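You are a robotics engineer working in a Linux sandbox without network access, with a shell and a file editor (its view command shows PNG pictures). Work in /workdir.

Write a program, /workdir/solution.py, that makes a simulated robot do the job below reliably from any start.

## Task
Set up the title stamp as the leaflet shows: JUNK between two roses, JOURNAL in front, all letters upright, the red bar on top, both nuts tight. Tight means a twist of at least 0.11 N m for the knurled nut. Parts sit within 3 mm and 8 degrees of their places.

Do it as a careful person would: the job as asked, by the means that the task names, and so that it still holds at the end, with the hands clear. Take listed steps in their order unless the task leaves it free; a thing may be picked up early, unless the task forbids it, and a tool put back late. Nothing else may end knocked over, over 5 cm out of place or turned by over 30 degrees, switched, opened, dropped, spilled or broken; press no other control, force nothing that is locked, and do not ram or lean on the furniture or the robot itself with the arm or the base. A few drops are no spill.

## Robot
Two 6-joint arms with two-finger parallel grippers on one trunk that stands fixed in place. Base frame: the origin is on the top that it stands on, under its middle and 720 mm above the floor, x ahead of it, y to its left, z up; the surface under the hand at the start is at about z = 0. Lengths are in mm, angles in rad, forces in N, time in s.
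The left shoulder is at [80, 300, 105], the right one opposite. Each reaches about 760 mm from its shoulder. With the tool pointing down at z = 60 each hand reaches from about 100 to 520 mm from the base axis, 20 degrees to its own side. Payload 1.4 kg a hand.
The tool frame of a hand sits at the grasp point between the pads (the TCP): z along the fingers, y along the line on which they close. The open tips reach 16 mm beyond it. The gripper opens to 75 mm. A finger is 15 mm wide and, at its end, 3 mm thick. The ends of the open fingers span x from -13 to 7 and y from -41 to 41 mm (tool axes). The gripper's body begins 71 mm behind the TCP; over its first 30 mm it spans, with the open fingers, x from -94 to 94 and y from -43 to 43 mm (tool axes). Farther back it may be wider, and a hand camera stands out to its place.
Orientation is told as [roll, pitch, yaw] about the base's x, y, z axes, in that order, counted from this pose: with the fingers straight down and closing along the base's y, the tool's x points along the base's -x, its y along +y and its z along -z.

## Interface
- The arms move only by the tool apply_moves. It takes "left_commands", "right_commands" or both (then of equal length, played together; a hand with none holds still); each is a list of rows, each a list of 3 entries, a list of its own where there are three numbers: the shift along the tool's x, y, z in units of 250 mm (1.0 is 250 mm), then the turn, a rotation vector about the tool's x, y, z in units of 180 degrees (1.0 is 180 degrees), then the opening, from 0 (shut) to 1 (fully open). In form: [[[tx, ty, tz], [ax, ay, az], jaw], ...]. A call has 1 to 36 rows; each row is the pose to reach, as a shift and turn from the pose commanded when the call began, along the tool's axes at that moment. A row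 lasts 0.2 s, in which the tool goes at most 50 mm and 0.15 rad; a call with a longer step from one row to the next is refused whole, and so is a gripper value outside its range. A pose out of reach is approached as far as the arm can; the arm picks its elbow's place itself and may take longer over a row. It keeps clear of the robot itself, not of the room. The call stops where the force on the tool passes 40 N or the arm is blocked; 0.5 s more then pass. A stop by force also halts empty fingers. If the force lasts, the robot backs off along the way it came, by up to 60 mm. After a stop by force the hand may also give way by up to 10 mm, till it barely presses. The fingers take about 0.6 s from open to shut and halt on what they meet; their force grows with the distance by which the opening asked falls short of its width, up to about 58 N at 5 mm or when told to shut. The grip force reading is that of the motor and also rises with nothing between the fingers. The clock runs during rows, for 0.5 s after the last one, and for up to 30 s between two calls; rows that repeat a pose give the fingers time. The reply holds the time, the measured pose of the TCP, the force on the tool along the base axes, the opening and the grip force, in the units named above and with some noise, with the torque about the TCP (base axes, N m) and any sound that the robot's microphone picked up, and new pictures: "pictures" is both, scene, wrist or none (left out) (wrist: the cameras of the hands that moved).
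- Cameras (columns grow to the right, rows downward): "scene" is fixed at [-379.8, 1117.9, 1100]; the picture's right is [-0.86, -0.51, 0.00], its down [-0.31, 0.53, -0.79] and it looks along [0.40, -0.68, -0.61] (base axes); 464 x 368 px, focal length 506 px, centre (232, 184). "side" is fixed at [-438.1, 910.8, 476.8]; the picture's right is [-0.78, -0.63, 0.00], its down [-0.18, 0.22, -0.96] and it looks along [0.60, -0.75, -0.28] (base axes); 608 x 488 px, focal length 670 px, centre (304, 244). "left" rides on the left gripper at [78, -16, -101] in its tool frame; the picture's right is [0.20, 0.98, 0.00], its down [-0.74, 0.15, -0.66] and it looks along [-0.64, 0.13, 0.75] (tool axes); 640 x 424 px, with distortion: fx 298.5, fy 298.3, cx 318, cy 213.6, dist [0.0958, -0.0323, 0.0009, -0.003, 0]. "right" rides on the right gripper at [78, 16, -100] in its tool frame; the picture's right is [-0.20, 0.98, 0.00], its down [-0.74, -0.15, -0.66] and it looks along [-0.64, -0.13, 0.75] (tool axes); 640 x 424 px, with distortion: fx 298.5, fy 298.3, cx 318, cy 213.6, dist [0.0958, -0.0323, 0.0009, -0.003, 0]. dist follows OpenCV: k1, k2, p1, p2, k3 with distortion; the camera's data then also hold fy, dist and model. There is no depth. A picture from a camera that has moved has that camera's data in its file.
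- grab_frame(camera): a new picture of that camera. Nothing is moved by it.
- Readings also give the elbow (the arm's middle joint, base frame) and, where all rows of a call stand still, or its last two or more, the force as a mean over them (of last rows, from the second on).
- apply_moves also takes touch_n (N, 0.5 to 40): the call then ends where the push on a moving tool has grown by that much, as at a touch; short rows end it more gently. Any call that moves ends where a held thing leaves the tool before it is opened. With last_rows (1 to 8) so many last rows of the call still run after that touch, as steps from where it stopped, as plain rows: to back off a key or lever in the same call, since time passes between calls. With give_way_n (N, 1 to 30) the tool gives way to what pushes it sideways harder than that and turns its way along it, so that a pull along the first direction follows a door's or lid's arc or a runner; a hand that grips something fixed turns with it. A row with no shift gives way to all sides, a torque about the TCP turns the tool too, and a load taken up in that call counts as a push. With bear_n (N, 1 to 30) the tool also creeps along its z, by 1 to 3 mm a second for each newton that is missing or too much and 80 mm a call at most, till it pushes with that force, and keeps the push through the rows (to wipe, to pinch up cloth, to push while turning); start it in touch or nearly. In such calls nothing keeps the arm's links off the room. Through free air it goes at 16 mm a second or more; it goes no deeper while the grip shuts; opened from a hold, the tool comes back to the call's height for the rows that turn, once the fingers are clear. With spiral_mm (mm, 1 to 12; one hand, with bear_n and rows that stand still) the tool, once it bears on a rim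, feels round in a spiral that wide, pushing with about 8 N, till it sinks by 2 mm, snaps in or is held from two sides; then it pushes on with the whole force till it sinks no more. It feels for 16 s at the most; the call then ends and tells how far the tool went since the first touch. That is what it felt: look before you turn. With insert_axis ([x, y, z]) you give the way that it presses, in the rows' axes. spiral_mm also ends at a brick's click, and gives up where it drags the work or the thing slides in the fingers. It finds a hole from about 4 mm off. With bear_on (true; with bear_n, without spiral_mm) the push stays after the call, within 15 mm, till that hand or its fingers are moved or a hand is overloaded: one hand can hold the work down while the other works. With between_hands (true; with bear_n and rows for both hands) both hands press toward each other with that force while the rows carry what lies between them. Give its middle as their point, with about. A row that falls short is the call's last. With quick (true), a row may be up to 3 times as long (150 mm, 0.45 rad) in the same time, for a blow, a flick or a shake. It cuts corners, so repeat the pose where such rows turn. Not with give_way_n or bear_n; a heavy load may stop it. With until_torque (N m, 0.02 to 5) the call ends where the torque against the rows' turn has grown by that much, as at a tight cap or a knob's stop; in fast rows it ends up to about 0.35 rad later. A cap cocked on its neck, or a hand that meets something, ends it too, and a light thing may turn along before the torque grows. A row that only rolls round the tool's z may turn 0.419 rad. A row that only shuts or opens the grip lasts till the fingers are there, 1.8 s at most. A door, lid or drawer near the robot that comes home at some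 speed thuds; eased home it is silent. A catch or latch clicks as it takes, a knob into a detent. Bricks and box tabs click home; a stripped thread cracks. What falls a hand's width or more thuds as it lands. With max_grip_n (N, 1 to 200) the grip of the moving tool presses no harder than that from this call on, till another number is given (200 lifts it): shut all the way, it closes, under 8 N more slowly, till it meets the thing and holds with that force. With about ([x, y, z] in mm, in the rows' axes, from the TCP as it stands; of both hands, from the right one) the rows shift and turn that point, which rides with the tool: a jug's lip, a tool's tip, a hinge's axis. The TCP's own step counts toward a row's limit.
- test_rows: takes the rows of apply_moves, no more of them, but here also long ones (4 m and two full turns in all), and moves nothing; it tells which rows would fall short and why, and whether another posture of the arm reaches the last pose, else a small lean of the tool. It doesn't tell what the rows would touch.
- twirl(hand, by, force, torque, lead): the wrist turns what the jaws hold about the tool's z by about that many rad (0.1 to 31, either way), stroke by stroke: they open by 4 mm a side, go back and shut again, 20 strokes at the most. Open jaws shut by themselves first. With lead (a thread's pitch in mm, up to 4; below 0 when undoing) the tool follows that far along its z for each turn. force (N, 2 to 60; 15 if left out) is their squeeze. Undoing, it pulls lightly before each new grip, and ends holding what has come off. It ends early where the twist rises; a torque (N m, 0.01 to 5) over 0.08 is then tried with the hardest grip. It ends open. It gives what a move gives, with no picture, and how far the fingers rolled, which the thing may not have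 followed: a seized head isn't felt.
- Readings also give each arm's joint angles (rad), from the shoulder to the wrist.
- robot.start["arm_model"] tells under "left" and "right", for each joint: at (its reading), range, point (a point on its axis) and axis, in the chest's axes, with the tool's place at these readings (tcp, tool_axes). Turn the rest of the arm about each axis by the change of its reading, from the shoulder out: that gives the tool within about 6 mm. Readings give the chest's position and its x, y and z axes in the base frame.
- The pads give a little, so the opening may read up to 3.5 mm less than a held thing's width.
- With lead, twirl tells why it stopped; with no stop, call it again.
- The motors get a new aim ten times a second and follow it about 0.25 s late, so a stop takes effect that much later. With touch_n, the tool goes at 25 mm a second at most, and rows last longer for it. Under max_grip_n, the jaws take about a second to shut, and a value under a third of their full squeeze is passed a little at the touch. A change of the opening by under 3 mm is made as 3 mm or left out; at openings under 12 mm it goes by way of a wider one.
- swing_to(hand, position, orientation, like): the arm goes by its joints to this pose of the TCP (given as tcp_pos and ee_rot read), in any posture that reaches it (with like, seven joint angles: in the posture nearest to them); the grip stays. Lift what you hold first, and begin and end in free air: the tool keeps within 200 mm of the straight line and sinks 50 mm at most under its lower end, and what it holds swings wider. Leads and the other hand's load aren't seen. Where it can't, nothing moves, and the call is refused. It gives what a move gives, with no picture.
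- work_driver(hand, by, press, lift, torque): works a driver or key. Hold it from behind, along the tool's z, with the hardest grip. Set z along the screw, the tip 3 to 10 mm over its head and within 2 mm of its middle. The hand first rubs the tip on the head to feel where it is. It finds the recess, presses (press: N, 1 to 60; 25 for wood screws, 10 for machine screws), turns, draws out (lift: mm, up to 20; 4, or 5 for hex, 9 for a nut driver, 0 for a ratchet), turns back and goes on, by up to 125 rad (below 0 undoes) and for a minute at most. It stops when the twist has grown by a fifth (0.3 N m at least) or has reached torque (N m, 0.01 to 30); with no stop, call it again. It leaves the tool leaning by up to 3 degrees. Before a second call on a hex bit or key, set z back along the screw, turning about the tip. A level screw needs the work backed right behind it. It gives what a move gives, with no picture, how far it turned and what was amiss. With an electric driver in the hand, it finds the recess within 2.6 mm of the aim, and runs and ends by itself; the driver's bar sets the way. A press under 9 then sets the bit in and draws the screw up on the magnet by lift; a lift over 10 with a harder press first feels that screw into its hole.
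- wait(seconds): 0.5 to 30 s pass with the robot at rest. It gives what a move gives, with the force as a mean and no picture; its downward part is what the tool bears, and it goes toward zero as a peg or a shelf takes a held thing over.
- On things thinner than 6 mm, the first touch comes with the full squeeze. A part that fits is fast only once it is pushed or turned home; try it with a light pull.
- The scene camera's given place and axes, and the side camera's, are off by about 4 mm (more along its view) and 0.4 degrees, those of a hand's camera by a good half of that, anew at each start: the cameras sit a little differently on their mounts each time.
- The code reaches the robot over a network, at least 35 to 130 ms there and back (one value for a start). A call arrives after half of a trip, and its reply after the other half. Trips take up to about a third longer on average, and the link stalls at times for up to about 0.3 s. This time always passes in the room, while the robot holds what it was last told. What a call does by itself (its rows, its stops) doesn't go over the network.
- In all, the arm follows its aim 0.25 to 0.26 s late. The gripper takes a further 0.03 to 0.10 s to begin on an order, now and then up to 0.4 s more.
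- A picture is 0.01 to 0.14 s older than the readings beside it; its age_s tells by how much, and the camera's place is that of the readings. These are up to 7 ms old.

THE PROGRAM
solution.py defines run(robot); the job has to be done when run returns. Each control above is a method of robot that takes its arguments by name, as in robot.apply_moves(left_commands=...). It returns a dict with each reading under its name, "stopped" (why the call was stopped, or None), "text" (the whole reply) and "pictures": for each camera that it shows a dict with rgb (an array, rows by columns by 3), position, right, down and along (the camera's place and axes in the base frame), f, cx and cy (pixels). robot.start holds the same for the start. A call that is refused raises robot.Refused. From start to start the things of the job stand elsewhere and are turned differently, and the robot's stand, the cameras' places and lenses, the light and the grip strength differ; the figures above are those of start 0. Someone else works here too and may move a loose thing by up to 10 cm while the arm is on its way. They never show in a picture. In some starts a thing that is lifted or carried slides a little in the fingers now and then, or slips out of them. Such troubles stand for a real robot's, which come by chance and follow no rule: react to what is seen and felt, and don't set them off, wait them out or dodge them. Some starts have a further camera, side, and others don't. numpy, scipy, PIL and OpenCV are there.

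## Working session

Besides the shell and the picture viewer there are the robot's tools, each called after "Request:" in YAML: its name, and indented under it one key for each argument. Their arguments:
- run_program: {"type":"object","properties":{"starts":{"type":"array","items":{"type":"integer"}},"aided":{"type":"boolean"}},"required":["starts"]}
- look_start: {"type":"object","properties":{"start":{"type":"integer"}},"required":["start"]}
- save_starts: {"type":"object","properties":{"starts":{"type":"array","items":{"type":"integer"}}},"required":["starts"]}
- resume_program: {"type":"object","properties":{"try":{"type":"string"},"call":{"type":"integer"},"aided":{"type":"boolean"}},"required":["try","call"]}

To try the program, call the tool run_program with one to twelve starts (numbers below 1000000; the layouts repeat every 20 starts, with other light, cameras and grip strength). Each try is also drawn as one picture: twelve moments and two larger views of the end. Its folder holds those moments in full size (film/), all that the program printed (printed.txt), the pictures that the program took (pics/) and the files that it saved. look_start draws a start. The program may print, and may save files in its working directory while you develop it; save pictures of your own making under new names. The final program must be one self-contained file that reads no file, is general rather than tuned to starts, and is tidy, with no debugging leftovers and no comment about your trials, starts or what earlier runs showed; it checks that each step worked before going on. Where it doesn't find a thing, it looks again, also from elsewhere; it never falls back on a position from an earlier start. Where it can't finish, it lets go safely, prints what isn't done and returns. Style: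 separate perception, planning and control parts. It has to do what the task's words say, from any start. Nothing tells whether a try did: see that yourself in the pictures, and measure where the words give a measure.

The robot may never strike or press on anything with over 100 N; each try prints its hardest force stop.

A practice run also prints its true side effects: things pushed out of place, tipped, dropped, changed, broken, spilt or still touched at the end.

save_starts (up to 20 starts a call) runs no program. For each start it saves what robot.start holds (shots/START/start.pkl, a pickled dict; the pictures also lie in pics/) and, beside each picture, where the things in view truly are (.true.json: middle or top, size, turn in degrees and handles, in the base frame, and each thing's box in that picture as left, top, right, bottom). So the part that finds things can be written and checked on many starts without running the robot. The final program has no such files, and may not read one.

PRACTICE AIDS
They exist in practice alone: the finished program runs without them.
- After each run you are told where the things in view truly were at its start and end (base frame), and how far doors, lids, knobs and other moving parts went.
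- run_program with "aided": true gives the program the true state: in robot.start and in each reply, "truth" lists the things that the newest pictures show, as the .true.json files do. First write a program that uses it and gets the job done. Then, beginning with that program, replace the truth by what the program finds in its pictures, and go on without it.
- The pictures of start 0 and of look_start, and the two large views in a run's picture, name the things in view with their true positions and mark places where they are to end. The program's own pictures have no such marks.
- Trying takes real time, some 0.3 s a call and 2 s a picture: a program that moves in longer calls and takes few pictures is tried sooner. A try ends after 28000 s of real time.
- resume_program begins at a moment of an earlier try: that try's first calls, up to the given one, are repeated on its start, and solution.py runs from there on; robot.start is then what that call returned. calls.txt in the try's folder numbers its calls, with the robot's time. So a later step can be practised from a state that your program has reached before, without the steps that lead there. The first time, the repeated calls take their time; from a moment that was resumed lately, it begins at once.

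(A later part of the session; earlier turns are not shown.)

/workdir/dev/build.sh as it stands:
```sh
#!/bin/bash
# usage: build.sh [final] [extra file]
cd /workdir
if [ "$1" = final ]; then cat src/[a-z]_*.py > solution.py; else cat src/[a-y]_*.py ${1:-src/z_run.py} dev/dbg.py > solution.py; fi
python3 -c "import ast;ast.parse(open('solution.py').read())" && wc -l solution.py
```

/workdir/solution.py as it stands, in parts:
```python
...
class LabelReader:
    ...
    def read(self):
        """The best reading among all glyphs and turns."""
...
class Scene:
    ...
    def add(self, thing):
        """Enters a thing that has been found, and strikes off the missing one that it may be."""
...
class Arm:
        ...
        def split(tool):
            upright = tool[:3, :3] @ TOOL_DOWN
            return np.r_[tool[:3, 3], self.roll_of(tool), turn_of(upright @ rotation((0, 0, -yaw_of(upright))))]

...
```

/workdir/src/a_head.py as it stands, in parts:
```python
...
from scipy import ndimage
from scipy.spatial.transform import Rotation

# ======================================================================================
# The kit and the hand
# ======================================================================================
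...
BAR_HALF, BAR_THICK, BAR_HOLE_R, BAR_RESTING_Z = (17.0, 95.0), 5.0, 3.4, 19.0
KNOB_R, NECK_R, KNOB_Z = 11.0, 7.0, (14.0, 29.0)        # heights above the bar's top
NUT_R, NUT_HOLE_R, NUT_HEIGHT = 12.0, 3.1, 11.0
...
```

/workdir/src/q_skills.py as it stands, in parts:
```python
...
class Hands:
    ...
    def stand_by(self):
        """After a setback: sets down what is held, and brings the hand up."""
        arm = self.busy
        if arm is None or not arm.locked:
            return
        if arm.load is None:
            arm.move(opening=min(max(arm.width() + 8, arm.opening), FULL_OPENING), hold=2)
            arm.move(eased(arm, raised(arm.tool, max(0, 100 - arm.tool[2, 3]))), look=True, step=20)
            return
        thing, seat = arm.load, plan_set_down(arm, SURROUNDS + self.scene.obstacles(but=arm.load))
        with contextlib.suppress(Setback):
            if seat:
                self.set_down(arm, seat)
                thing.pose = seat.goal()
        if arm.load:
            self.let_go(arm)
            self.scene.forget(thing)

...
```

```bash
cd /workdir && grep "^TW\|Traceback\|Error" runs/024_start44/dbg.txt | cut -c1-120
```

```text
TW right k=0 hand 114.4 nut -37.0 torque 0.12 grip 58.8 []
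TW right k=1 hand 114.4 nut -37.0 torque 0.15 grip 58.8 []
TW right k=2 hand 114.2 nut -37.0 torque 0.21 grip 59.1 []
TW right k=3 hand 113.9 nut -37.0 torque 0.28 grip 58.6 []
TW right k=4 hand 113.1 nut -38.0 torque 0.31 grip 59.4 []
TW right k=5 hand 112.5 nut -39.0 torque 0.35 grip 59.5 []
TW right k=6 hand 111.7 nut -40.0 torque 0.37 grip 58.9 []
TW right k=7 hand 111.1 nut -40.0 torque 0.41 grip 59.1 []
TW right k=8 hand 110.2 nut -41.0 torque 0.39 grip 58.7 []
TW right k=9 hand 109.8 nut -42.0 torque 0.42 grip 58.7 []
TW right k=10 hand 108.8 nut -43.0 torque 0.42 grip 59.1 []
TW right k=11 hand 108.3 nut -43.0 torque 0.44 grip 59.2 []
TW right k=12 hand 107.3 nut -44.0 torque 0.51 grip 58.6 []
TW right k=13 hand 106.7 nut -45.0 torque 0.47 grip 58.8 []
TW right k=14 hand 105.9 nut -45.0 torque 0.56 grip 59.5 []
TW right k=15 hand 105.0 nut -46.0 torque 0.51 grip 59.0 []
TW right k=16 hand 104.3 nut -47.0 torque 0.55 grip 58.6 []
TW right k=17 hand 102.0 nut -49.0 torque 0.58 grip 59.2 []
TW right k=18 hand 99.3 nut -50.0 torque 0.63 grip 58.9 []
TW right k=19 hand 96.1 nut -50.0 torque 0.56 grip 59.1 []
TW right k=20 hand 92.9 nut -50.0 torque 0.52 grip 59.1 []
TW right k=21 hand 89.2 nut -51.0 torque 0.42 grip 58.9 []
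TW right k=22 hand 86.1 nut -51.0 torque 0.39 grip 59.2 []
TW right k=23 hand 83.0 nut -51.0 torque 0.26 grip 58.9 []
TW right k=24 hand 79.7 nut -51.0 torque 0.25 grip 58.7 []
TW right k=25 hand 76.3 nut -51.0 torque 0.13 grip 58.9 []
TW left k=0 hand 19.6 nut 73.0 torque -0.03 grip 58.9 []
TW left k=1 hand 19.5 nut 73.0 torque 0.02 grip 58.8 []
TW left k=2 hand 19.2 nut 73.0 torque 0.08 grip 58.8 []
TW left k=3 hand 18.4 nut 73.0 torque 0.07 grip 59.7 []
TW left k=4 hand 17.6 nut 73.0 torque 0.06 grip 59.3 []
TW left k=5 hand 16.3 nut 73.0 torque -0.02 grip 58.7 []
TW left k=6 hand 15.6 nut 73.0 torque 0.03 grip 59.7 []
TW left k=7 hand 14.5 nut 73.0 torque -0.04 grip 58.9 []
TW left k=8 hand 13.5 nut 73.0 torque 0.0 grip 58.5 []
TW left k=9 hand 12.7 nut 73.0 torque -0.02 grip 58.8 []
TW left k=10 hand 11.8 nut 73.0 torque -0.06 grip 58.6 []
TW left k=11 hand 10.4 nut 73.0 torque -0.12 grip 58.7 []
TW left k=12 hand 9.6 nut 74.0 torque -0.12 grip 59.1 []
TW left k=13 hand 8.9 nut 74.0 torque -0.02 grip 58.8 []
TW left k=14 hand 8.4 nut 74.0 torque -0.01 grip 58.8 []
TW left k=15 hand 8.0 nut 74.0 torque 0.05 grip 58.7 []
TW left k=16 hand 7.4 nut 74.0 torque 0.12 grip 58.7 []
TW left k=17 hand 5.7 nut 73.0 torque 0.28 grip 59.4 []
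TW left k=18 hand 2.9 nut 71.0 torque 0.28 grip 58.6 []
TW left k=19 hand 0.5 nut 69.0 torque 0.37 grip 59.1 []
TW left k=20 hand -1.6 nut 67.0 torque 0.43 grip 59.0 []
TW left k=21 hand -4.4 nut 65.0 torque 0.5 grip 58.5 []
TW left k=22 hand -6.8 nut 63.0 torque 0.55 grip 59.2 []
TW left k=23 hand -9.4 nut 60.0 torque 0.63 grip 59.2 []
TW left k=24 hand -12.2 nut 58.0 torque 0.69 grip 58.8 []
TW left k=25 hand -14.4 nut 57.0 torque 0.69 grip 58.9 []
```

```bash
cd /workdir && cat src/b_geom.py src/c_edges.py
```

```text
# ======================================================================================
# Geometry
# ======================================================================================

TOOL_DOWN = np.diag([-1.0, 1.0, -1.0])


def rotation(vector):
    return cv2.Rodrigues(np.array(vector, float))[0]


def turn_of(matrix):
    return Rotation.from_matrix(matrix[:3, :3]).as_rotvec()


def pose(place=(0, 0, 0), axes=None):
    result = np.eye(4)
    result[:3, 3] = place
    if axes is not None:
        result[:3, :3] = axes
    return result


def turned(vector):
    return pose(axes=rotation(vector))


def level_pose(x, y, z, yaw=0.0):
    return pose((x, y, z), rotation((0, 0, yaw)))


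def inverse(matrix):
    return np.linalg.inv(matrix)


def carry(matrix, points):
    return np.asarray(points, float) @ matrix[:3, :3].T + matrix[:3, 3]


def nudged(matrix, twist):
    """The pose shifted by twist[:3] and turned about its own origin by twist[3:] (outer axes)."""
    return pose(matrix[:3, 3] + twist[:3], rotation(twist[3:]) @ matrix[:3, :3])


def raised(matrix, height):
    return pose((0, 0, height)) @ matrix


def tool_pose(x, y, z, yaw=0.0, lean=0.0):
    """The hand pointing down, its camera looking along `yaw`, with the fingertips leant that way."""
    return pose((x, y, z), rotation((0, 0, yaw)) @ rotation((0, -lean, 0)) @ TOOL_DOWN)


def twist_to(start, goal):
    return np.r_[goal[:3, 3] - start[:3, 3], turn_of(goal[:3, :3] @ start[:3, :3].T)]


def yaw_of(matrix):
    return np.arctan2(matrix[1, 0] - matrix[0, 1], matrix[0, 0] + matrix[1, 1])


def tilt_of(matrix):
    return np.arccos(np.clip(matrix[2, 2], -1, 1))


def slant_of(tool):
    """How far the hand points away from straight down."""
    return np.pi - tilt_of(tool)


def aligning(direction, goal):
    """The least turn that brings one direction onto another."""
    axis = np.cross(direction, goal)
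    return axis * np.arctan2(np.linalg.norm(axis), np.dot(direction, goal)) / (np.linalg.norm(axis) + 1e-12)


def plan_distance(point, other):
    """The distance between two points as seen from above."""
    return np.linalg.norm(np.subtract(point[:2], other[:2]))


def wrapped(angle, period=2 * np.pi):
    return (angle + period / 2) % period - period / 2


def nearest_approach(point, direction, other_point, other_direction):
    """How far along each of two lines they come nearest, in their directions' lengths, and the gap there."""
    directions = np.c_[direction, -np.asarray(other_direction)]
    steps = np.linalg.lstsq(directions, other_point - point, rcond=None)[0]
    return steps, np.linalg.norm(point + directions @ steps - other_point)


def spread(shift, turn_degrees):
    """Covariance of a twist from its standard deviations."""
    return np.diag(np.r_[np.ones(3) * shift, np.radians(np.ones(3) * turn_degrees)] ** 2)


class Box:
    """A solid block: the pose of its middle and its half sizes."""

    def __init__(self, middle, half):
        self.middle, self.half = middle, np.array(half, float)
        reach = np.abs(middle[:3, :3]) @ self.half
        self.low, self.high = middle[:3, 3] - reach, middle[:3, 3] + reach
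        self.top = self.high[2]

    @classmethod
    def standing(cls, x, y, half, top, bottom=0.0):
        return cls(pose((x, y, (top + bottom) / 2)), (*half, (top - bottom) / 2))

    def hides(self, eye, points):
        """Which of the points lie behind the block as seen from the eye."""
        local = inverse(self.middle)
        start = carry(local, eye)
        rays = carry(local, points) - start + 1e-9
        one, other = (-self.half - start) / rays, (self.half - start) / rays
        enter, leave = np.minimum(one, other).max(-1), np.maximum(one, other).min(-1)
        return (enter < leave) & (leave > 0) & ((1 - enter) * np.linalg.norm(rays, axis=-1) > 1.0)

    def distance(self, points):
        """How far the points lie outside the block; negative inside."""
        beyond = np.abs(carry(inverse(self.middle), points)) - self.half
        return np.linalg.norm(np.maximum(beyond, 0), axis=-1) + np.minimum(beyond.max(-1), 0)

    def points(self, spacing=6.0):
        """A grid of points that fills the block."""
        steps = [np.linspace(-half, half, int(2 * half / spacing) + 2) for half in self.half]
        return carry(self.middle, list(itertools.product(*steps)))


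class Kinematics:
    """Forward and inverse kinematics of one arm, from the model that the robot gives."""

    def __init__(self, start, side):
        model = start["arm_model"][side]
        self.joints = [i for i, axis in enumerate(model["axis"]) if np.linalg.norm(axis) > 0.5]
        chest = pose(start["chest position"], np.transpose(start["chest axes"]))
        self.rest = np.array(model["at"])[self.joints]
        self.limits = np.array(model["range"])[self.joints]
        self.points = carry(chest, np.array(model["point"])[self.joints])
        axes = np.array(model["axis"])[self.joints] @ chest[:3, :3].T
        self.axes = axes / np.linalg.norm(axes, axis=1, keepdims=True)
        tool_axes = Rotation.from_matrix(np.transpose(model["tool_axes"])).as_matrix()
        self.tool = chest @ pose(model["tcp"], tool_axes)

    def chain(self, angles):
        """The tool's pose, and each joint's axis and a point on it."""
        link, axes, points = np.eye(4), [], []
        for axis, point, angle in zip(self.axes, self.points, angles - self.rest):
            axes.append(link[:3, :3] @ axis)
            points.append(carry(link, point))
            turn = rotation(axis * angle)
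            link = link @ pose(point - turn @ point, turn)
        return link @ self.tool, np.array(axes), np.array(points)

    def forward(self, angles):
        return self.chain(angles)[0]

    def solve(self, goal):
        """Joint angles for a pose, whatever their limits; None if the arm is too short."""
        bearing = np.arctan2(*(goal[:2, 3] - self.points[0, :2])[::-1])
        angles = self.rest.copy()
        angles[0] = bearing * self.axes[0, 2]
        angles[5] = wrapped(yaw_of(goal[:3, :3] @ TOOL_DOWN) - bearing) * np.sign(self.axes[5, 2])
        weight = np.array([1, 1, 1, 200, 200, 200.0])
        for _ in range(25):
            tool, axes, points = self.chain(angles)
            error = twist_to(tool, goal) * weight
            if np.linalg.norm(error) < 0.02:
                return angles
            jacobian = np.c_[np.cross(axes, tool[:3, 3] - points), axes].T * weight[:, None]
            step = np.linalg.solve(jacobian.T @ jacobian + np.eye(6), jacobian.T @ error)
            angles = angles + step * min(1.0, 0.4 / np.abs(step).max())
        return None

    def margin(self, angles):
        return min((angles - self.limits[:, 0]).min(), (self.limits[:, 1] - angles).min())


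# ======================================================================================
# Perception: pictures and edge fitting
# ======================================================================================

# Kinds of edge, named after what lies inside: how the logarithms of red, green and blue change on
# the way out. A line is a light stroke on the mat; a crease may go either way.
LINE, CREASE, DARK, GREEN, WOOD, LIGHT, RED, BLUE = range(8)
EDGE_COLOUR = np.array([[0, 0, 0], [0, 0, 0], [.33, .34, .33], [0, -1, 1], [-.5, 0, .5],
                        [0, -1, 0], [-.5, .5, 0], [.5, 0, -.5]], np.float32)


def sample(image, pixels):
    """Bilinear samples of an image at an array of pixel positions."""
    count = pixels.size // 2
    grid = np.zeros((count // 512 + 1, 512, 2), np.float32)
    grid.reshape(-1, 2)[:count] = pixels.reshape(-1, 2)
    values = cv2.remap(image, grid, None, cv2.INTER_LINEAR, borderMode=cv2.BORDER_REPLICATE)
    return values.reshape((-1,) + image.shape[2:])[:count].reshape(pixels.shape[:-1] + image.shape[2:])


class View:
    """One picture of a wrist camera. `read` is its pose by the motors, `camera` that in the kit frame."""

    def __init__(self, picture, side, reply):
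        self.side, self.opening = side, reply[side + "_width"]
        self.angles = np.array(reply[side + "_joint angles"])
        self.image = picture["rgb"].astype(np.float32) / 255
        self.focal = np.array([picture["f"], picture.get("fy", picture["f"])])
        self.centre = np.array([picture["cx"], picture["cy"]])
        self.distortion = np.array(picture.get("dist", np.zeros(5)), float)
        axes = np.transpose([picture["right"], picture["down"], picture["along"]])
        self.read = pose(picture["position"], Rotation.from_matrix(axes).as_matrix())
        self.camera = self.read
        self.free = np.ones(self.image.shape[:2], np.uint8)
        self.fitted = False

    def pixels(self, points):
        """Pixel positions of points given in the camera's frame."""
        depth = np.maximum(points[..., 2], 1.0)
        x, y = points[..., 0] / depth, points[..., 1] / depth
        k1, k2, p1, p2, k3 = self.distortion
        r2 = np.minimum(x * x + y * y, 2.2)
        gain = 1 + r2 * (k1 + r2 * (k2 + r2 * k3))
        bent = np.stack([x * gain + 2 * p1 * x * y + p2 * (r2 + 2 * x * x),
                         y * gain + 2 * p2 * x * y + p1 * (r2 + 2 * y * y)], -1)
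        return bent * self.focal + self.centre

    def project(self, points):
        return self.pixels(carry(inverse(self.camera), points))

    def mask_hand(self, mount):
        """Marks the pixels that the hand itself covers; mount is the camera's pose in the tool frame."""
        self.free[:] = 1
        self.free[335:] = 0
        for sign in (1, -1):
            for upper, lower in zip(FINGER, FINGER[1:]):
                corners = [(x, sign * (self.opening / 2 + y), z) for z, far, thick in (upper, lower)
                           for x, y in ((FINGER_NEAR, 0), (FINGER_NEAR, thick), (far, 0), (far, thick / 2))]
                outline = np.round(self.pixels(carry(inverse(mount), corners))).astype(np.int32)
                cv2.fillConvexPoly(self.free, cv2.convexHull(outline), 0)
        self.free = cv2.erode(self.free, np.ones((5, 5)), borderValue=0)

    def shows(self, pixels):
        return sample(self.free, pixels) > 0

    def sees(self, points, obstacles=()):
        """Which points of the kit frame are in plain sight."""
        points = np.asarray(points, float)
        seen = self.shows(self.project(points))
        for box in obstacles:
            seen &= ~box.hides(self.camera[:3, 3], points)
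        return seen


def edge_line(start, end, outward, kind, piece=8.0, trim=1.5):
    """A straight edge as rows of: middle, half span, outward direction, kind."""
    start, end = np.array(start, float), np.array(end, float)
    length = np.linalg.norm(end - start)
    count = max(1, round((length - 2 * trim) / piece))
    along, half = (end - start) / length, (length - 2 * trim) / count / 2
    return [[*(start + along * (trim + (2 * i + 1) * half)), *(along * half), *outward, kind]
            for i in range(count)]


def edge_rectangle(x, y, z, half, kind, piece=8.0, trim=1.5):
    rows, (a, b) = [], half
    for sign in (1, -1):
        rows += edge_line((x + sign * a, y - b, z), (x + sign * a, y + b, z), (sign, 0, 0), kind, piece, trim)
        rows += edge_line((x - a, y + sign * b, z), (x + a, y + sign * b, z), (0, sign, 0), kind, piece, trim)
    return rows


def edge_circle(x, y, z, radius, kind, count=16):
    angles = np.arange(count) * 2 * np.pi / count
    return [[x + radius * c, y + radius * s, z, -0.12 * radius * s, 0.12 * radius * c, 0, c, s, 0, kind]
            for c, s in zip(np.cos(angles), np.sin(angles))]


def moved_edges(edges, place):
    axes = place[:3, :3].T
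    return np.c_[carry(place, edges[:, :3]), edges[:, 3:6] @ axes, edges[:, 6:9] @ axes, edges[:, 9]]


def facing(edges, eye):
    """Which edges belong to a side that is turned to the eye."""
    return ((eye - edges[:, :3]) * edges[:, 6:9]).sum(1) > 0


def slab_edges(top, depth, eye):
    """The edges of a flat part, from the outline of its top: toward the eye, the side shows too."""
    top = np.array(top)
    near = facing(top, eye)
    foot = top[near] - np.r_[0, 0, depth, np.zeros(7)]
    top[near, 9] = CREASE
    return np.r_[top, foot]


def block_edges(box, eye, kind, piece):
    """The edges of an unturned box that show from the eye; those on its outline are of this kind."""
    rows, axes = [], np.eye(3)
    for (i, j), signs in itertools.product(((0, 1), (0, 2), (1, 2)), itertools.product((1, -1), repeat=2)):
        normals = axes[[i, j]] * np.array(signs)[:, None]
        centre, along = box.middle[:3, 3] + normals.sum(0) * box.half, axes[3 - i - j] * box.half
        shown = normals @ (eye - centre) > 0
        if shown.any():
            rows += edge_line(centre - along, centre + along, normals.sum(0), CREASE if shown.all() else kind, piece)
    return np.array(rows)


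def cylinder_edges(radius, bottom, top, eye, chamfer=0.0, count=24, kind=CREASE):
    """The rims and outlines of an upright cylinder round the origin that show from the eye."""
    parts = []
    for z, sign in ((top, 1), (bottom, -1)):
        rim = np.array(edge_circle(0, 0, z - sign * chamfer / 2, radius - chamfer / 2, CREASE, count))
        parts.append(rim if (eye[2] - z) * sign > 0 else rim[facing(rim, eye)])
    bearing, opening = np.arctan2(eye[1], eye[0]), np.arccos(min(1.0, radius / np.hypot(*eye[:2])))
    for angle in (bearing + opening, bearing - opening):
        x, y = radius * np.cos(angle), radius * np.sin(angle)
        parts.append(edge_line((x, y, bottom), (x, y, top), (x / radius, y / radius, 0), kind, 2.0))
    return np.concatenate(parts)


def trace_edges(view, to_camera, edges, reach):
    """Searches across each edge: its normal in the picture, and the offsets and strengths of candidates."""
    middle, ahead, behind, outside = (view.pixels(carry(to_camera, edges[:, :3] + extra))
                                      for extra in (0, edges[:, 3:6], -edges[:, 3:6], 0.5 * edges[:, 6:9]))
    along = (ahead - behind) / 2
    normal = along[:, ::-1] * (-1, 1) / (np.linalg.norm(along, axis=1, keepdims=True) + 1e-9)
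    normal *= np.where(((outside - middle) * normal).sum(1) < 0, -1, 1)[:, None]
    step = 0.5
    offsets = np.arange(-reach - 3, reach + 3.01, step)
    strip = (middle[:, None, None] + offsets[:, None, None] * normal[:, None, None]
             + np.linspace(-0.9, 0.9, 9)[:, None] * along[:, None, None])
    profile = sample(view.image, strip).mean(2)
    level = ndimage.gaussian_filter1d(profile.mean(2), 2.0 / step, axis=1) + 0.06
    kinds = edges[:, 9].astype(int)
    grey = profile.mean(2)
    ridge = 4 * (-ndimage.gaussian_filter1d(grey, 1.0 / step, axis=1, order=2) / step
                 - np.abs(ndimage.gaussian_filter1d(grey, 2.0 / step, axis=1, order=1))) / step
    slope = np.sqrt((ndimage.gaussian_filter1d(profile, 0.7 / step, axis=1, order=1) ** 2).mean(2)) / step
    score = np.where(kinds[:, None] == LINE, ridge, slope)
    tint = np.einsum("nmc,nc->nm", np.log(profile + 0.04), EDGE_COLOUR[kinds])
    change = ndimage.gaussian_filter1d(tint, 1.0 / step, axis=1, order=1)[:, 1:-1] / step
    plausible = np.where(kinds[:, None] <= CREASE, 1, np.clip(change / 0.015, 0, 1))
    left, peak, right = score[:, :-2], score[:, 1:-1], score[:, 2:]
    found = (peak > left) & (peak >= right) & (peak > 0) & (np.abs(offsets[1:-1]) <= reach)
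    found &= view.shows(strip[:, 1:-1, 4])
    strength = np.where(found, plausible * peak / level[:, 1:-1], 0)
    place = offsets[1:-1] + 0.5 * step * (left - right) / np.minimum(left - 2 * peak + right, -1e-9)
    best = np.argsort(-strength, axis=1)[:, :2 + int(reach / 8)]
    strength, place = np.take_along_axis(strength, best, 1), np.take_along_axis(place, best, 1)
    strength = strength ** 2 / (strength ** 2 + 0.03 ** 2 + 0.3 * strength[:, :1] ** 2)
    return normal, np.where(strength > 0, place, 0), strength


class EdgeFit:
    """Finds the parameters at which a model's edges lie on those of one or more pictures.

    sights: for each picture its view, the edges that it should show, and the transform from a
    common frame to its camera's. place maps the parameters, which are zero at first and have the
    covariance `prior`, to the model's pose in that frame. `support` tells how well the edges were met.
    """
    CLUTTER = 0.08

    def __init__(self, sights, place, prior):
        self.place, self.prior = place, prior
        self.values, self.covariance = np.zeros(len(prior)), prior
        self.support, self.count, self.score = 0.0, 0, -np.inf
        reach = None
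        for _ in range(3):
            self.sights = [(view, edges[view.shows(view.pixels(carry(link @ place(self.values), edges[:, :3])))], link)
                           for view, edges, link in sights]
            self.edges = np.concatenate([edges for _, edges, _ in self.sights])
            if len(self.edges) < 3:
                self.met, self.support, self.count = np.zeros(len(self.edges), bool), 0.0, 0
                return
            reach = self._improve(reach)
            if reach <= 3:
                break
            reach = max(3.0, reach / 4)

    def _pixels(self, values):
        place = self.place(values)
        return np.concatenate([view.pixels(carry(link @ place, edges[:, :3])) for view, edges, link in self.sights])

    def _improve(self, reach):
        steps, here = 1e-3 * np.sqrt(np.diag(self.prior)), self._pixels(self.values)
        motion = np.stack([self._pixels(self.values + d) - here for d in np.diag(steps)], -1) / steps
        first = reach is None
        if first:
            wander = np.sqrt(np.einsum("nai,ij,naj->na", motion, self.prior, motion).max(1))
            reach = float(np.clip(3 * np.median(wander), 4, 48))
        traces = [trace_edges(view, link @ self.place(self.values), edges, reach)
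                  for view, edges, link in self.sights if len(edges)]
        normal, places, strengths = map(np.concatenate, zip(*traces))
        jacobian = np.einsum("na,nai->ni", normal, motion)
        blur = max(0.8, reach / 9) if first else max(0.8, reach / 4)
        guesses = np.zeros((1, len(steps)))
        if first:
            guesses = self._guesses(jacobian, places, strengths, reach, blur)
        information = np.linalg.inv(self.prior)
        for sigma in np.r_[np.geomspace(blur, max(0.5, blur / 3), 9), [max(0.5, blur / 3)] * 2]:
            misses = (guesses @ jacobian.T)[:, :, None] - places
            match = strengths * np.exp(-0.5 * (misses / sigma) ** 2)
            total = match.sum(2)
            weights = match / (total + self.CLUTTER)[:, :, None] * np.sqrt(strengths) / sigma ** 2
            normal_matrix = (jacobian.T * weights.sum(2)[:, None]) @ jacobian + information
            pull = (weights * places).sum(2) @ jacobian - information @ self.values
            ends = guesses + self.values
            scores = np.log1p(total / self.CLUTTER).sum(1) - 0.5 * ((ends @ information) * ends).sum(1)
            guesses = np.linalg.solve(normal_matrix, pull[:, :, None])[:, :, 0]
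        best = scores.argmax()
        self.values = self.values + guesses[best]
        self.covariance = np.linalg.inv(normal_matrix[best])
        self.met = total[best] > 0.2
        self.support, self.count, self.score = self.met.mean(), int(self.met.sum()), scores[best]
        return reach

    def _guesses(self, jacobian, places, strengths, reach, blur):
        """The most promising of many draws from the prior."""
        offsets = np.arange(-reach, reach + 0.1, 0.5)
        bumps = strengths[:, None] * np.exp(-0.5 * ((offsets[:, None] - places[:, None]) / (1.3 * blur)) ** 2)
        table = np.pad(np.log1p(bumps.max(2) / (3 * self.CLUTTER)), ((0, 0), (1, 1))).astype(np.float32)
        draws = np.random.default_rng(0).standard_normal((int(250 * reach), len(self.prior)))
        draws[0] = 0
        guesses = draws @ np.linalg.cholesky(self.prior).T
        some = np.arange(0, len(table), 1 + len(table) // 350)
        columns = np.clip((guesses @ jacobian[some].T + reach) * 2 + 1.5, 0, table.shape[1] - 1).astype(int)
        scores = table[some, columns].sum(1) - 0.25 * (draws ** 2).sum(1)
        return guesses[np.argsort(-scores)[:int(6 + reach)]]
```

```bash
cd /workdir && cat src/f_labels.py src/h_find.py
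```

```text
# ======================================================================================
# Perception: the labels
# ======================================================================================

def arc(x, y, width, height, start, end):
    angles = np.radians(np.linspace(start, end, 14))
    return list(zip(x + width * np.cos(angles), y + height * np.sin(angles)))


# The strokes of each letter on its label, to the right and upward from the middle.
STROKES = {
    "A": [[(-4.2, -5), (0, 6), (4.2, -5)], [(-2.3, -1.1), (2.3, -1.1)]],
    "E": [[(3.2, 4.6), (-2.8, 4.6), (-2.8, -3.4), (3.3, -3.4)], [(-2.8, 0.6), (2.8, 0.6)]],
    "J": [[(-0.4, 4.6), (2.1, 4.6)] + arc(-0.25, -1.3, 2.35, 2.2, 0, -160)],
    "K": [[(-3.1, 6), (-3.1, -5)], [(-2.5, -0.4), (3.7, 6)], [(-0.7, 1.1), (4.5, -5)]],
    "L": [[(-2.4, 6), (-2.4, -3.4), (3.1, -3.4)]],
    "M": [[(-3.9, -5), (-3.9, 5.3), (-3.2, 5.3), (0, -4.2), (3.2, 5.3), (3.9, 5.3), (3.9, -5)]],
    "N": [[(-3.2, -5), (-3.2, 5.3), (-2.7, 5.3), (2.7, -4.2), (3.2, -4.2), (3.2, 6)]],
    "O": [arc(0, 0.55, 3.7, 4.0, 0, 180) + arc(0, 0.55, 3.7, 4.0, 180, 360)],
    "R": [[(-3.2, -5), (-3.2, 4.6)] + arc(1.0, 2.4, 2.2, 2.2, 90, -90) + [(-3.2, 0.2)], [(0.7, 0.2), (4, -5)]],
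    "S": [arc(0, 2.6, 2.8, 2.1, 20, 255) + arc(0, -1.5, 3.0, 2.1, 75, -165)],
    "U": [[(-3.15, 6)] + arc(0, -0.8, 3.15, 2.7, 180, 360) + [(3.15, 6)]],
}
LABEL_STEPS = np.linspace(6.25, -6.25, 26)
LABEL_GRID = np.stack(np.broadcast_arrays(LABEL_STEPS[:, None], LABEL_STEPS, 0.0), -1).reshape(-1, 3)
SMOOTH = np.linalg.qr(np.float32([LABEL_GRID[:, 0] ** i * LABEL_GRID[:, 1] ** j
                                  for i in range(3) for j in range(3 - i)]).T)[0]


def draw_label(glyph):
    """A label as it reads upright, with a white margin of 4 mm, at two pixels to the mm."""
    scale, size = 16, 336
    canvas = np.full((size, size, 3), 255, np.uint8)

    def pixel(x, y):
        return round(size / 2 - 0.5 + scale * x), round(size / 2 - 0.5 - scale * y)

    if glyph == "*":
        pink, pale = (225, 130, 165), (240, 195, 215)
        discs = [(x, y, 2.8, pink) for x, y in ((2.9, 0), (-2.9, 0), (0, 2.9), (0, -2.9))]
        for x, y, radius, colour in discs + [(0, 0, 3.5, pale), (0, 0, 2.2, pink), (0, 0, 1.0, pale)]:
            cv2.circle(canvas, pixel(x, y), round(radius * scale), colour, -1)
    else:
        font = 0.88 if glyph == "M" else 1.0        # the wide M is printed smaller
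        strokes = [np.array([pixel(font * x, font * y) for x, y in stroke]) for stroke in STROKES[glyph]]
        cv2.polylines(canvas, strokes, False, (70, 66, 60), round(1.8 * font * scale))
        canvas[:pixel(0, 5.4 * font)[1]] = canvas[pixel(0, -4.3 * font)[1]:] = 255
        cv2.rectangle(canvas, pixel(-5, -5.3), pixel(5, -6.3), (190, 80, 75), -1)
    blurred = cv2.GaussianBlur(np.float32(canvas / 255), (0, 0), 0.4 * scale)
    return cv2.resize(blurred, (size // 8,) * 2, interpolation=cv2.INTER_AREA)


def ink(colours, cell):
    """How much darker than the paper round it each pixel is, and how red, whatever the shading."""
    grey = colours @ np.float32((0.3, 0.5, 0.2)) + 0.01
    disc = cv2.getStructuringElement(cv2.MORPH_ELLIPSE, (int(3.5 / cell) | 1,) * 2)
    paper = cv2.morphologyEx(grey, cv2.MORPH_CLOSE, disc)
    return np.stack([paper - grey, 0.7 * (colours[..., 0] - 1.05 * colours[..., 1])], -1) / paper[..., None]


def label_features(patches):
    """Patches of ink on LABEL_GRID as unit vectors without their smooth part; faint ones come out shorter."""
    layers = np.swapaxes(patches, 1, 2).reshape(-1, len(SMOOTH))
    vectors = (layers - layers @ SMOOTH @ SMOOTH.T).reshape(len(patches), -1)
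    return vectors / np.maximum(np.linalg.norm(vectors, axis=1, keepdims=True), 0.25)


def label_templates(glyph):
    """The label's features at each quarter turn that looks different."""
    upright = ink(draw_label(glyph), 0.5)[8:-8, 8:-8]
    return label_features(np.array([np.rot90(upright, quarter).reshape(-1, 2)
                                    for quarter in range(1 if glyph == "*" else 4)]))


TEMPLATES = {glyph: label_templates(glyph) for glyph in [*STROKES, "*"]}


class Label:
    """A label as read in one picture. The x axis of its pose points to the letter's top."""

    def __init__(self, view, glyph, place, score):
        self.glyph, self.pose, self.score, self.margin = glyph, place, score, 0.0
        paper = np.percentile(sample(view.image, view.project(carry(place, LABEL_GRID))), 80, axis=0)
        strip = [[(x, y, 0) for y in np.linspace(-4, 4, 9)] for x in (-5.4, -5.8, -6.2)]
        red, green, blue = (sample(view.image, view.project(carry(place, strip))).mean(1) / (paper + 1e-3)).T
        self.underline = (red - green - 1.5 * np.abs(green - blue)).max()

    def merit(self):
        """The match, with a bonus for a red line under a letter that reads the same upside down."""
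        return self.score + (self.glyph in "NOS") * np.clip(2 * self.underline, -0.05, 0.05)

    def is_clear(self):
        return self.score > (0.7 if self.glyph == "*" else 0.8) and self.margin > 0.06


class LabelReader:
    """Reads a label that lies in the plane of the pose `guess`, within `span` of its origin."""
    CELL = 0.25

    def __init__(self, view, guess, span):
        self.view, self.guess, self.shifts = view, guess, np.arange(-span, span + 0.1)
        self.half = int((span + 12) / self.CELL)
        steps = np.arange(-self.half, self.half + 1) * self.CELL
        plane = carry(guess, np.stack(np.broadcast_arrays(steps, steps[:, None], 0.0), -1))
        self.ink = ink(cv2.GaussianBlur(sample(view.image, view.project(plane)), (0, 0), 0.8), self.CELL)

    def _search(self, middle, shifts, turns, templates):
        """For each template, the best of these places round the middle, and its score."""
        trials = middle + np.array(list(itertools.product(shifts, shifts, turns)))
        cos, sin = np.cos(trials[:, 2:]), np.sin(trials[:, 2:])
        x, y = LABEL_GRID[:, 0], LABEL_GRID[:, 1]
        pixels = np.stack([trials[:, :1] + cos * x - sin * y, trials[:, 1:2] + sin * x + cos * y], -1)
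        scores = label_features(sample(self.ink, pixels / self.CELL + self.half)) @ templates.T
        return trials[scores.argmax(0)], scores.max(0)

    def _refine(self, glyph, quarter, place):
        for shift, turn in ((0.6, 0.12), (0.3, 0.06), (0.15, 0.03), (0.07, 0.015)):
            (place,), (score,) = self._search(place, (-shift, 0, shift), (-turn, 0, turn), TEMPLATES[glyph][[quarter]])
        return Label(self.view, glyph, self.guess @ level_pose(*place[:2], 0, place[2] + quarter * np.pi / 2), score)

    def is_washed_out(self):
        """Whether glare has turned the place plain white."""
        colours = sample(self.view.image, self.view.project(carry(self.guess, LABEL_GRID)))
        return np.percentile(colours.mean(1), 25) > 0.8

    def follow(self, glyph):
        """The best match of a label that is known to stand about upright."""
        (place,), _ = self._search(0, self.shifts, np.radians([-12, 0, 12]), TEMPLATES[glyph][:1])
        return self._refine(glyph, 0, place)

    def read(self):
        """The best reading among all glyphs and turns."""
        names = [(glyph, quarter) for glyph, turns in TEMPLATES.items() for quarter in range(len(turns))]
        places, scores = self._search(0, self.shifts, np.radians(np.arange(-30, 46, 15)),
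                                      np.concatenate(list(TEMPLATES.values())))
        entries = np.argsort(-scores)[:3 if scores.max() > 0.55 else 1]
        best, *others = sorted((self._refine(*names[i], places[i]) for i in entries), key=lambda label: -label.merit())
        rivals = [other for other in others if other.glyph != best.glyph or other.pose[:3, 0] @ best.pose[:3, 0] < 0.7]
        if rivals:
            best.margin = best.merit() - rivals[0].merit()
        return best


def plan_view(view, z, reach, cell=1.0):
    """The picture laid onto a level plane of the kit frame: its points, colours and which are seen."""
    eye = view.camera[:3, 3]
    middle = np.clip(eye[0], *MAT_X)
    xs = np.arange(max(middle - reach, MAT_X[0] - 90), min(middle + reach, MAT_X[1] + 10), cell)
    ys = np.arange(eye[1] - reach, eye[1] + reach, cell)
    points = np.stack(np.broadcast_arrays(xs[:, None], ys, float(z)), -1)
    pixels = view.project(points)
    seen = view.shows(pixels) & (np.linalg.norm(points[..., :2] - eye[:2], axis=-1) < reach)
    return points, sample(view.image, pixels), seen


def find_labels(view, z=LABEL_Z):
    """All labels that a picture shows clearly on stamps that stand with their tops at this height."""
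    points, colours, seen = plan_view(view, z, 1.3 * (view.camera[2, 3] - z))
    whole = cv2.erode(seen.astype(np.uint8), np.ones((13, 13)), borderValue=0) > 0
    pale = colours.min(2)
    paper = cv2.morphologyEx(pale, cv2.MORPH_CLOSE, np.ones((5, 5)))
    inside = cv2.blur(paper, (11, 11))
    around = (23 ** 2 * cv2.blur(paper, (23, 23)) - 15 ** 2 * cv2.blur(paper, (15, 15))) / (23 ** 2 - 15 ** 2)
    likeness = (cv2.blur(paper - pale, (11, 11)) + 0.03) * np.maximum(inside - around, 0) * inside
    likeness = cv2.GaussianBlur(likeness * whole, (0, 0), 1.0)
    peaks = np.argwhere((likeness == cv2.dilate(likeness, np.ones((13, 13)))) & whole)
    labels = []
    for row, column in sorted(peaks.tolist(), key=lambda peak: -likeness[tuple(peak)])[:15]:
        label = LabelReader(view, pose(points[row, column]), 4).read()
        if label.is_clear() and view.sees(carry(label.pose, LABEL_GRID[::5])).mean() > 0.95:
            labels.append(label)
    return labels


# ======================================================================================
# Perception: finding the loose things
# ======================================================================================

def red_cue(colours):
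    """How much each pixel looks like the bar's paint or a stamp's rubber, from 0 to 1."""
    red, green, blue = np.moveaxis(np.log(colours + 0.03), -1, 0)
    return np.clip((red - 1.5 * green + 0.5 * blue - 0.14) / 0.18, 0, 1)


def brass_cue(colours):
    return np.clip((np.log((colours[..., 1] + 0.03) / (colours[..., 2] + 0.03)) - 0.5) / 0.25, 0, 1)


def wood_cue(colours):
    warmth = np.log((colours[..., 0] + 0.03) / (colours[..., 2] + 0.03))
    return np.clip((warmth + 0.15) / 0.25, 0, 1) * (1 - red_cue(colours))


def cue_at(views, cue, points, obstacles, unseen=0.5):
    """The mean of a cue at each point over the views that show it, or `unseen` where none does."""
    seen = np.array([view.sees(points, obstacles) for view in views])
    values = np.array([cue(sample(view.image, view.project(points))) for view in views])
    return ((seen * values).sum(0) + 0.1 * unseen) / (seen.sum(0) + 0.1)


def find_spots(views, cue, blur, known, before_mat=False):
    """The points, best first, at which the cue shows in several views, outside the known boxes.

    before_mat: a view counts only where it sees the point against the mat.
    """
    centre = np.mean([carry(view.camera, (0, -60, 200)) for view in views], axis=0)
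    steps = np.arange(-170, 171, 2.5)
    grid = np.stack(np.meshgrid(centre[0] + steps, centre[1] + steps, np.arange(5.0, 66, 3), indexing="ij"), -1)
    votes = []
    for view in views:
        image, eye = cue(view.image) * view.free, view.camera[:3, 3]
        for box in known:
            corners = view.project(Box(box.middle, box.half + 1).points(30))
            cv2.fillConvexPoly(image, cv2.convexHull(np.round(corners).astype(np.int32)), 0)
        pixels = view.project(grid)
        votes.append(sample(cv2.GaussianBlur(image, (0, 0), blur), pixels) * view.shows(pixels))
        if before_mat:
            behind = eye + (grid - eye) * (eye[2] - MAT_Z) / (eye[2] - grid[..., 2:])
            votes[-1] *= ((behind > MAT.low + 8) & (behind < MAT.high - 8))[..., :2].all(-1)
    agreed = np.sum(votes, axis=0) - np.max(votes, axis=0)
    peaks = (agreed == ndimage.maximum_filter(agreed, (7, 7, 9))) & (agreed > 0.12)
    return [point for point in grid[peaks][np.argsort(-agreed[peaks])] if EASEL.distance(point) > 0]


def leaning_poses(place, tilts, count, rolls=(0,)):
    """Poses at a place with z tilted by these angles, each way round; y is level where the roll is 0."""
    return [pose(place, rotation((0, 0, yaw)) @ rotation((0, tilt, 0)) @ rotation((0, 0, roll)))
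            for tilt in np.radians(tilts) for roll in np.radians(rolls)
            for yaw in np.linspace(0, 2 * np.pi, 1 + int(count * np.sin(tilt)), endpoint=False)]


def depth_in(points, obstacles):
    """How deep each of the points lies in an obstacle; negative where it is free."""
    return -np.min([box.distance(points) for box in obstacles], axis=0)


def best_fit(views, guesses, prior, obstacles, merit):
    """Fits each guess of a thing to the views; returns the best one, refined, or None if it is poor."""
    def fitted(thing, covariance):
        fit = fit_lying(views, thing, covariance, obstacles)
        thing = thing.moved_to(fit.pose)
        points = np.concatenate([box.points() for box in thing.boxes()])
        inside = depth_in(points, obstacles + GROUND).max()
        astray = max(-inside, inside - 4, depth_in(points, FIXED_BOXES + GROUND).max())     # afloat, or in something
        return fit.support * merit(thing) - 0.05 * max(0, astray - 1) - 3 / (fit.count + 1), thing

    fits = sorted((fitted(guess, prior) for guess in guesses), key=lambda entry: -entry[0])
    score, thing = max((fitted(thing, prior / 5) for _, thing in fits[:4]), key=lambda entry: entry[0])
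    return thing if score > 0.5 else None


def settled(thing, obstacles):
    """A thing that stands about upright, set straight on what is under it."""
    if thing.is_upright():
        thing.pose = level_pose(*thing.pose[:3, 3], yaw_of(thing.pose))
        foot = carry(thing.pose, (0, 0, 2 * thing.MIDDLE[2]))
        tops = np.array([MAT_Z] + [box.top for box in obstacles + GROUND if box.distance(foot) < 3])
        gap = min(tops - foot[2], key=abs)
        thing.pose[2, 3] += gap * (abs(gap) < 3.5)
    return thing


def fit_fallen_stamp(views, spot, depths, obstacles):
    """The stamp that passes through this point at about one of these depths below its top, or None."""
    core = np.array([(x, y, z) for z in np.linspace(-34, -4, 6) for x, y in itertools.product((3, -3), repeat=2)])
    normals = np.repeat([(1, 0, 0), (-1, 0, 0), (0, 1, 0), (0, -1, 0), (0, 0, -1), (0, 0, -1)], 3, axis=0)
    rubber = normals * (6.5, 6.5, 1) + (0, 0, 1.2 - STAMP_LENGTH) + np.cross(normals, (1, 1, 1)) * np.tile(
        [[-3], [0], [3]], (6, 1)) * (1, 1, 0)

    def redness(place):
        points, total = carry(place, rubber), 0.0
        for view in views:
            toward = ((carry(inverse(place), view.camera[:3, 3]) - rubber) * normals).sum(1) > 40
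            total += (red_cue(sample(view.image, view.project(points))) - 0.3) @ (toward & view.sees(points, obstacles))
        return total

    def either_way(place):
        return place, place @ pose((0, 0, RUBBER_THICK - STAMP_LENGTH)) @ turned((0, np.pi, 0))

    def merit(stamp):
        wood = cue_at(views, wood_cue, carry(stamp.pose, core), obstacles, 0.8).mean()
        return wood * np.clip(0.75 + max(map(redness, either_way(stamp.pose))) / 12, 0, 1)

    places = [place @ pose((0, 0, depth)) for depth in depths
              for place in leaning_poses(spot - (0, 0, 2), range(10, 171, 20), 23, (0, 30, -30))]
    points = np.array([carry(place, core) for place in places])
    costs = (0.15 * np.maximum(0, depth_in(points, obstacles + GROUND).max(1) - 1)
             - cue_at(views, wood_cue, points, obstacles).mean(1)
             + [0.05 * abs(place[2, 2]) + 0.2 * abs(place[2, 1]) for place in places])
    guesses = [Stamp(places[i]) for i in np.argsort(costs)[:36]]
    stamp = best_fit(views, guesses, spread(2.5, (7, 7, 10)), obstacles, merit)
    return stamp and Stamp(max(either_way(stamp.pose), key=redness))


def standing_stamps(views, obstacles):
    """The stamps whose labels show in two of the views, at whatever height they stand."""
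    sightings = [(view.camera[:3, 3], label) for view in views for z in (LABEL_Z, LABEL_Z + 13)
                 for label in find_labels(view, z)]
    pairs = []
    for (eye, label), (other_eye, other) in itertools.combinations(sightings, 2):
        if label.glyph == other.glyph and np.linalg.norm(eye - other_eye) > 30:
            ray = label.pose[:3, 3] - eye
            (step, _), gap = nearest_approach(eye, ray, other_eye, other.pose[:3, 3] - other_eye)
            place = pose(eye + step * ray, label.pose[:3, :3])
            if gap < 1.5 and LABEL_Z - 9 < place[2, 3] < LABEL_Z + 20:
                pairs.append((label.score + other.score, Stamp(place, label.glyph)))
    return [settled(stamp, obstacles) for _, stamp in sorted(pairs, key=lambda pair: -pair[0])]


def find_stamps(views, known):
    """The stamps, standing or fallen, that several views show besides the known things."""
    found = []

    def others():
        return known + boxes_of(found)

    def try_spots(spots, depths):
        for spot in spots:
            if depth_in(spot, boxes_of(found) + [TABLE]) < -4:
                found.extend(filter(None, [fit_fallen_stamp(views, spot, depths, FIXED_BOXES + others())]))

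    for stamp in standing_stamps(views, FIXED_BOXES):
        if depth_in(stamp.middle(), others() + GROUND) < -3:
            fit = fit_lying(views, stamp, spread(0.7, 1), FIXED_BOXES + others())
            if fit.support > 0.6:
                found.append(stamp)
            else:
                try_spots([stamp.pose[:3, 3]], [0])
    try_spots(find_spots(views, red_cue, 2, others())[:5], [STAMP_LENGTH - 1])
    try_spots(find_spots(views, wood_cue, 4, others() + WOODEN_BOXES + STUD_BOXES, True)[:2], [8, 20, 32])
    return [stamp for stamp in found if stamp.glyph or not stamp.is_upright()]


def flat_nuts(view, obstacles):
    """The nuts that lie flat on the mat."""
    z = MAT_Z + NUT_HEIGHT
    points, colours, seen = plan_view(view, z, 1.1 * (view.camera[2, 3] - z))
    radius = np.hypot(*np.mgrid[-15:16, -15:16])
    shape = np.float32((radius > NUT_HOLE_R) & (radius < NUT_R))
    brass = np.pad(colours @ np.float32((0.3, 1, -0.5)), 15, mode="edge")
    likeness = cv2.matchTemplate(brass, shape, cv2.TM_CCOEFF_NORMED) * cv2.erode(np.uint8(seen), np.ones((13, 13)))
    nuts = []
    for row, column in np.argwhere((likeness == cv2.dilate(likeness, np.ones((15, 15)))) & (likeness > 0.45)):
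        fit = fit_lying([view], Nut(pose(points[row, column])), spread((1.5, 1.5, 0.01), 0.01), obstacles)
        if fit.count >= 36 and fit.support > 0.6 and fit.met[fit.edges[:, 9] == DARK].sum() >= 10:
            nuts.append(Nut(fit.pose))
    return nuts


def find_nuts(views, known):
    """The nuts that several views show besides the known things, however they lie."""
    ring = [(8 * np.cos(angle), 8 * np.sin(angle), -NUT_HEIGHT / 2) for angle in np.arange(8) * np.pi / 4]
    obstacles, found = FIXED_BOXES + known, []

    def merit(nut):
        return min(1.0, 0.8 + cue_at(views, brass_cue, carry(nut.pose, ring), obstacles).mean())

    spots = find_spots(views, brass_cue, 6, known + STUD_BOXES)[:3]
    for spot in spots + [nut.middle() for view in views for nut in flat_nuts(view, obstacles)]:
        if depth_in(spot, known + boxes_of(found) + [TABLE]) < -2:
            guesses = [Nut(place @ pose(-np.array(Nut.MIDDLE))) for place in leaning_poses(spot, (0, 28, 56, 84), 13)]
            found += filter(None, [best_fit(views, guesses, spread(3, (9, 9, 0.01)), obstacles, merit)])
    return [settled(nut, obstacles) for nut in found]


def red_strip(views, z):
    """How well the red in the views fits a level strip of the bar's size at this height, and its best pose."""
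    cell, evidence = 2.0, 0
    middle = np.mean([carry(view.camera, (0, -60, 200)) for view in views], axis=0)
    steps = np.arange(-110, 111) * cell
    points = np.stack(np.broadcast_arrays(middle[0] + steps[:, None], middle[1] + steps, float(z)), -1)
    for view in views:
        pixels = view.project(points)
        red, green, blue = np.moveaxis(sample(view.image, pixels) + 0.02, -1, 0)
        is_red = (red > 1.2 * np.maximum(green, blue)) & (red - green > 2.5 * (green - blue))
        evidence += np.float32(is_red - 0.4) * view.shows(pixels) * (points[..., 0] < EASEL_X)
    if (evidence > 0).sum() < 200:
        return 0.0, None
    steps, guesses = np.arange(-55, 56) * cell, []
    for yaw in np.radians(np.arange(-90, 90, 3)):
        across = np.abs(np.cos(yaw) * steps[:, None] + np.sin(yaw) * steps) - BAR_HALF[0]
        along = np.abs(np.cos(yaw) * steps - np.sin(yaw) * steps[:, None]) - BAR_HALF[1]
        outside = np.maximum(across, along)
        shape = np.float32(outside < 0) - np.float32((outside > 2) & (outside < 8))
        _, score, _, (column, row) = cv2.minMaxLoc(cv2.matchTemplate(np.pad(evidence, 55), shape, cv2.TM_CCORR))
        guesses.append((score, level_pose(*points[row, column], yaw)))
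    return max(guesses, key=lambda guess: guess[0])


def find_bars(views, known):
    """The bar, in a list, if the views show enough of it. One view will do only while it lies flat and low."""
    heights, turns = [BAR_RESTING_Z - 2], [(0, roll, 0) for roll in (0, 15, -15)]
    if len(views) > 1:
        heights += [30, 43, 56, 69]
        turns += [(0, roll, 0) for roll in (40, -40, 102, -102, 127, -127)]
        turns += [(pitch, roll, 0) for pitch in (8, -8, 17, -17) for roll in (0, 18, -18)]
    strips = sorted((red_strip(views, z) for z in heights), key=lambda strip: -strip[0])[:2]
    guesses = [Bar(strip @ turned(np.radians(turn))) for score, strip in strips if score > 0 for turn in turns]

    def merit(bar):
        ends = carry(bar.pose, [(0, STUD_Y, 0), (0, -STUD_Y, 0)])
        return float(any(view.sees(ends).any() for view in views))

    bar = guesses and best_fit(views, guesses, spread((4, 5, 4), (3, 8, 2)), FIXED_BOXES + known, merit)
    return [bar] if bar else []


FINDERS = {Stamp: find_stamps, Bar: find_bars, Nut: find_nuts}
```

```bash
cd /workdir && sed -i 's/max(0, 100 - arm.tool\[2, 3\])/max(0, 120 - arm.tool[2, 3])/' src/q_skills.py && cat > dev/lint.py <<'EOF'
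import ast,re,collections,sys
s=open('/workdir/solution.py').read(); t=ast.parse(s); lines=s.split('\n')
words=collections.Counter(re.findall(r'[A-Za-z_]\w*',s))
defs=set()
for n in ast.walk(t):
    if isinstance(n,(ast.FunctionDef,ast.ClassDef)): defs.add(n.name)
    elif isinstance(n,ast.Name) and isinstance(n.ctx,ast.Store): defs.add(n.id)
    elif isinstance(n,ast.Attribute) and isinstance(n.ctx,ast.Store): defs.add(n.attr)
    elif isinstance(n,ast.alias): defs.add(n.asname or n.name)
loads=collections.Counter(n.id if isinstance(n,ast.Name) else n.attr for n in ast.walk(t) if isinstance(n,(ast.Name,ast.Attribute)) and isinstance(n.ctx,ast.Load))
print('never read:',sorted(d for d in defs if not loads[d] and not d.startswith('__')))
for f in ast.walk(t):
    if isinstance(f,ast.FunctionDef):
        used={n.id for n in ast.walk(f) if isinstance(n,ast.Name) and isinstance(n.ctx,ast.Load)}
        st={n.id for n in ast.walk(f) if isinstance(n,ast.Name) and isinstance(n.ctx,ast.Store)}|{a.arg for a in f.args.args}
        u=st-used-{'_','self'}
        if u: print('unused in',f.name,f.lineno,u)
print('long:',[i+1 for i,l in enumerate(lines) if len(l)>120],'trailing:',[i+1 for i,l in enumerate(lines) if l!=l.rstrip()])
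for i,l in enumerate(lines):
    if l.startswith('# ====') and not lines[i-1].startswith('#'):
        k=0
        while lines[i-1-k]=='':k+=1
        if k!=2: print('blank lines before header',i+1,k)
for a,b in zip(t.body,t.body[1:]):
    if isinstance(a,(ast.FunctionDef,ast.ClassDef)) or isinstance(b,(ast.FunctionDef,ast.ClassDef)):
        if lines[a.end_lineno:a.end_lineno+2]!=['',''] or lines[a.end_lineno+2]=='': print('spacing after',a.end_lineno)
print('end',repr(s[-30:]), 'suspicious:',re.findall(r'truth|open\(|pickle|dbg|start \d|trial\b',s))
EOF
dev/build.sh final && python3 dev/lint.py; grep -l "Refused\|Traceback" runs/02[0-3]*/dbg.txt
```

```text
2430 solution.py
never read: ['NECK_R', '_', 'run']
unused in inherit 912 {'former'}
unused in follow 981 {'tool', 'obstacles'}
long: [] trailing: []
blank lines before header 19 1
blank lines before header 56 1
end '"The title stamp is set up.")\n' suspicious: ['truth']
runs/020_start19/dbg.txt
runs/022_start43/dbg.txt
```

```bash
cd /workdir && grep -A12 "Traceback" runs/020_start19/dbg.txt | tail -8 | cut -c1-200; grep -n "Refused" runs/020_start19/dbg.txt | cut -c1-250; grep -n "truth" solution.py; sed -i 's/^KNOB_R, NECK_R, KNOB_Z = 11.0, 7.0, (14.0, 29.0) /KNOB_R, KNOB_Z = 11.0, (14.0, 29.0) /' src/a_head.py; grep -n KNOB_R src/a_head.py; python3 - <<'EOF'
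p='/workdir/src/a_head.py'; s=open(p).read()
s=s.replace('import Rotation\n\n#','import Rotation\n\n\n#').rstrip('\n')+'\n\n\n'
open(p,'w').write(s)
EOF
dev/build.sh final && python3 dev/lint.py; dev/build.sh exp/rec.py
```

```text
    undone = job.do()
  File "solution.py", line 2314, in do
    amiss = self.set_stamps()
  File "solution.py", line 2304, in set_stamps
    reasons[pocket] = self.persist(self.set_stamp, pocket)
                      ~~~~~~~~~~~~^^^^^^^^^^^^^^^^^^^^^^^^
  File "solution.py", line 2293, in persist
    return step(*arguments)
573:    """Kalman filter for how one arm's readings differ from the truth.
34:KNOB_R, KNOB_Z = 11.0, (14.0, 29.0)        # heights above the bar's top
2432 solution.py
never read: ['_', 'run']
unused in inherit 914 {'former'}
unused in follow 983 {'obstacles', 'tool'}
long: [] trailing: []
end '"The title stamp is set up.")\n' suspicious: ['truth']
2324 solution.py
```

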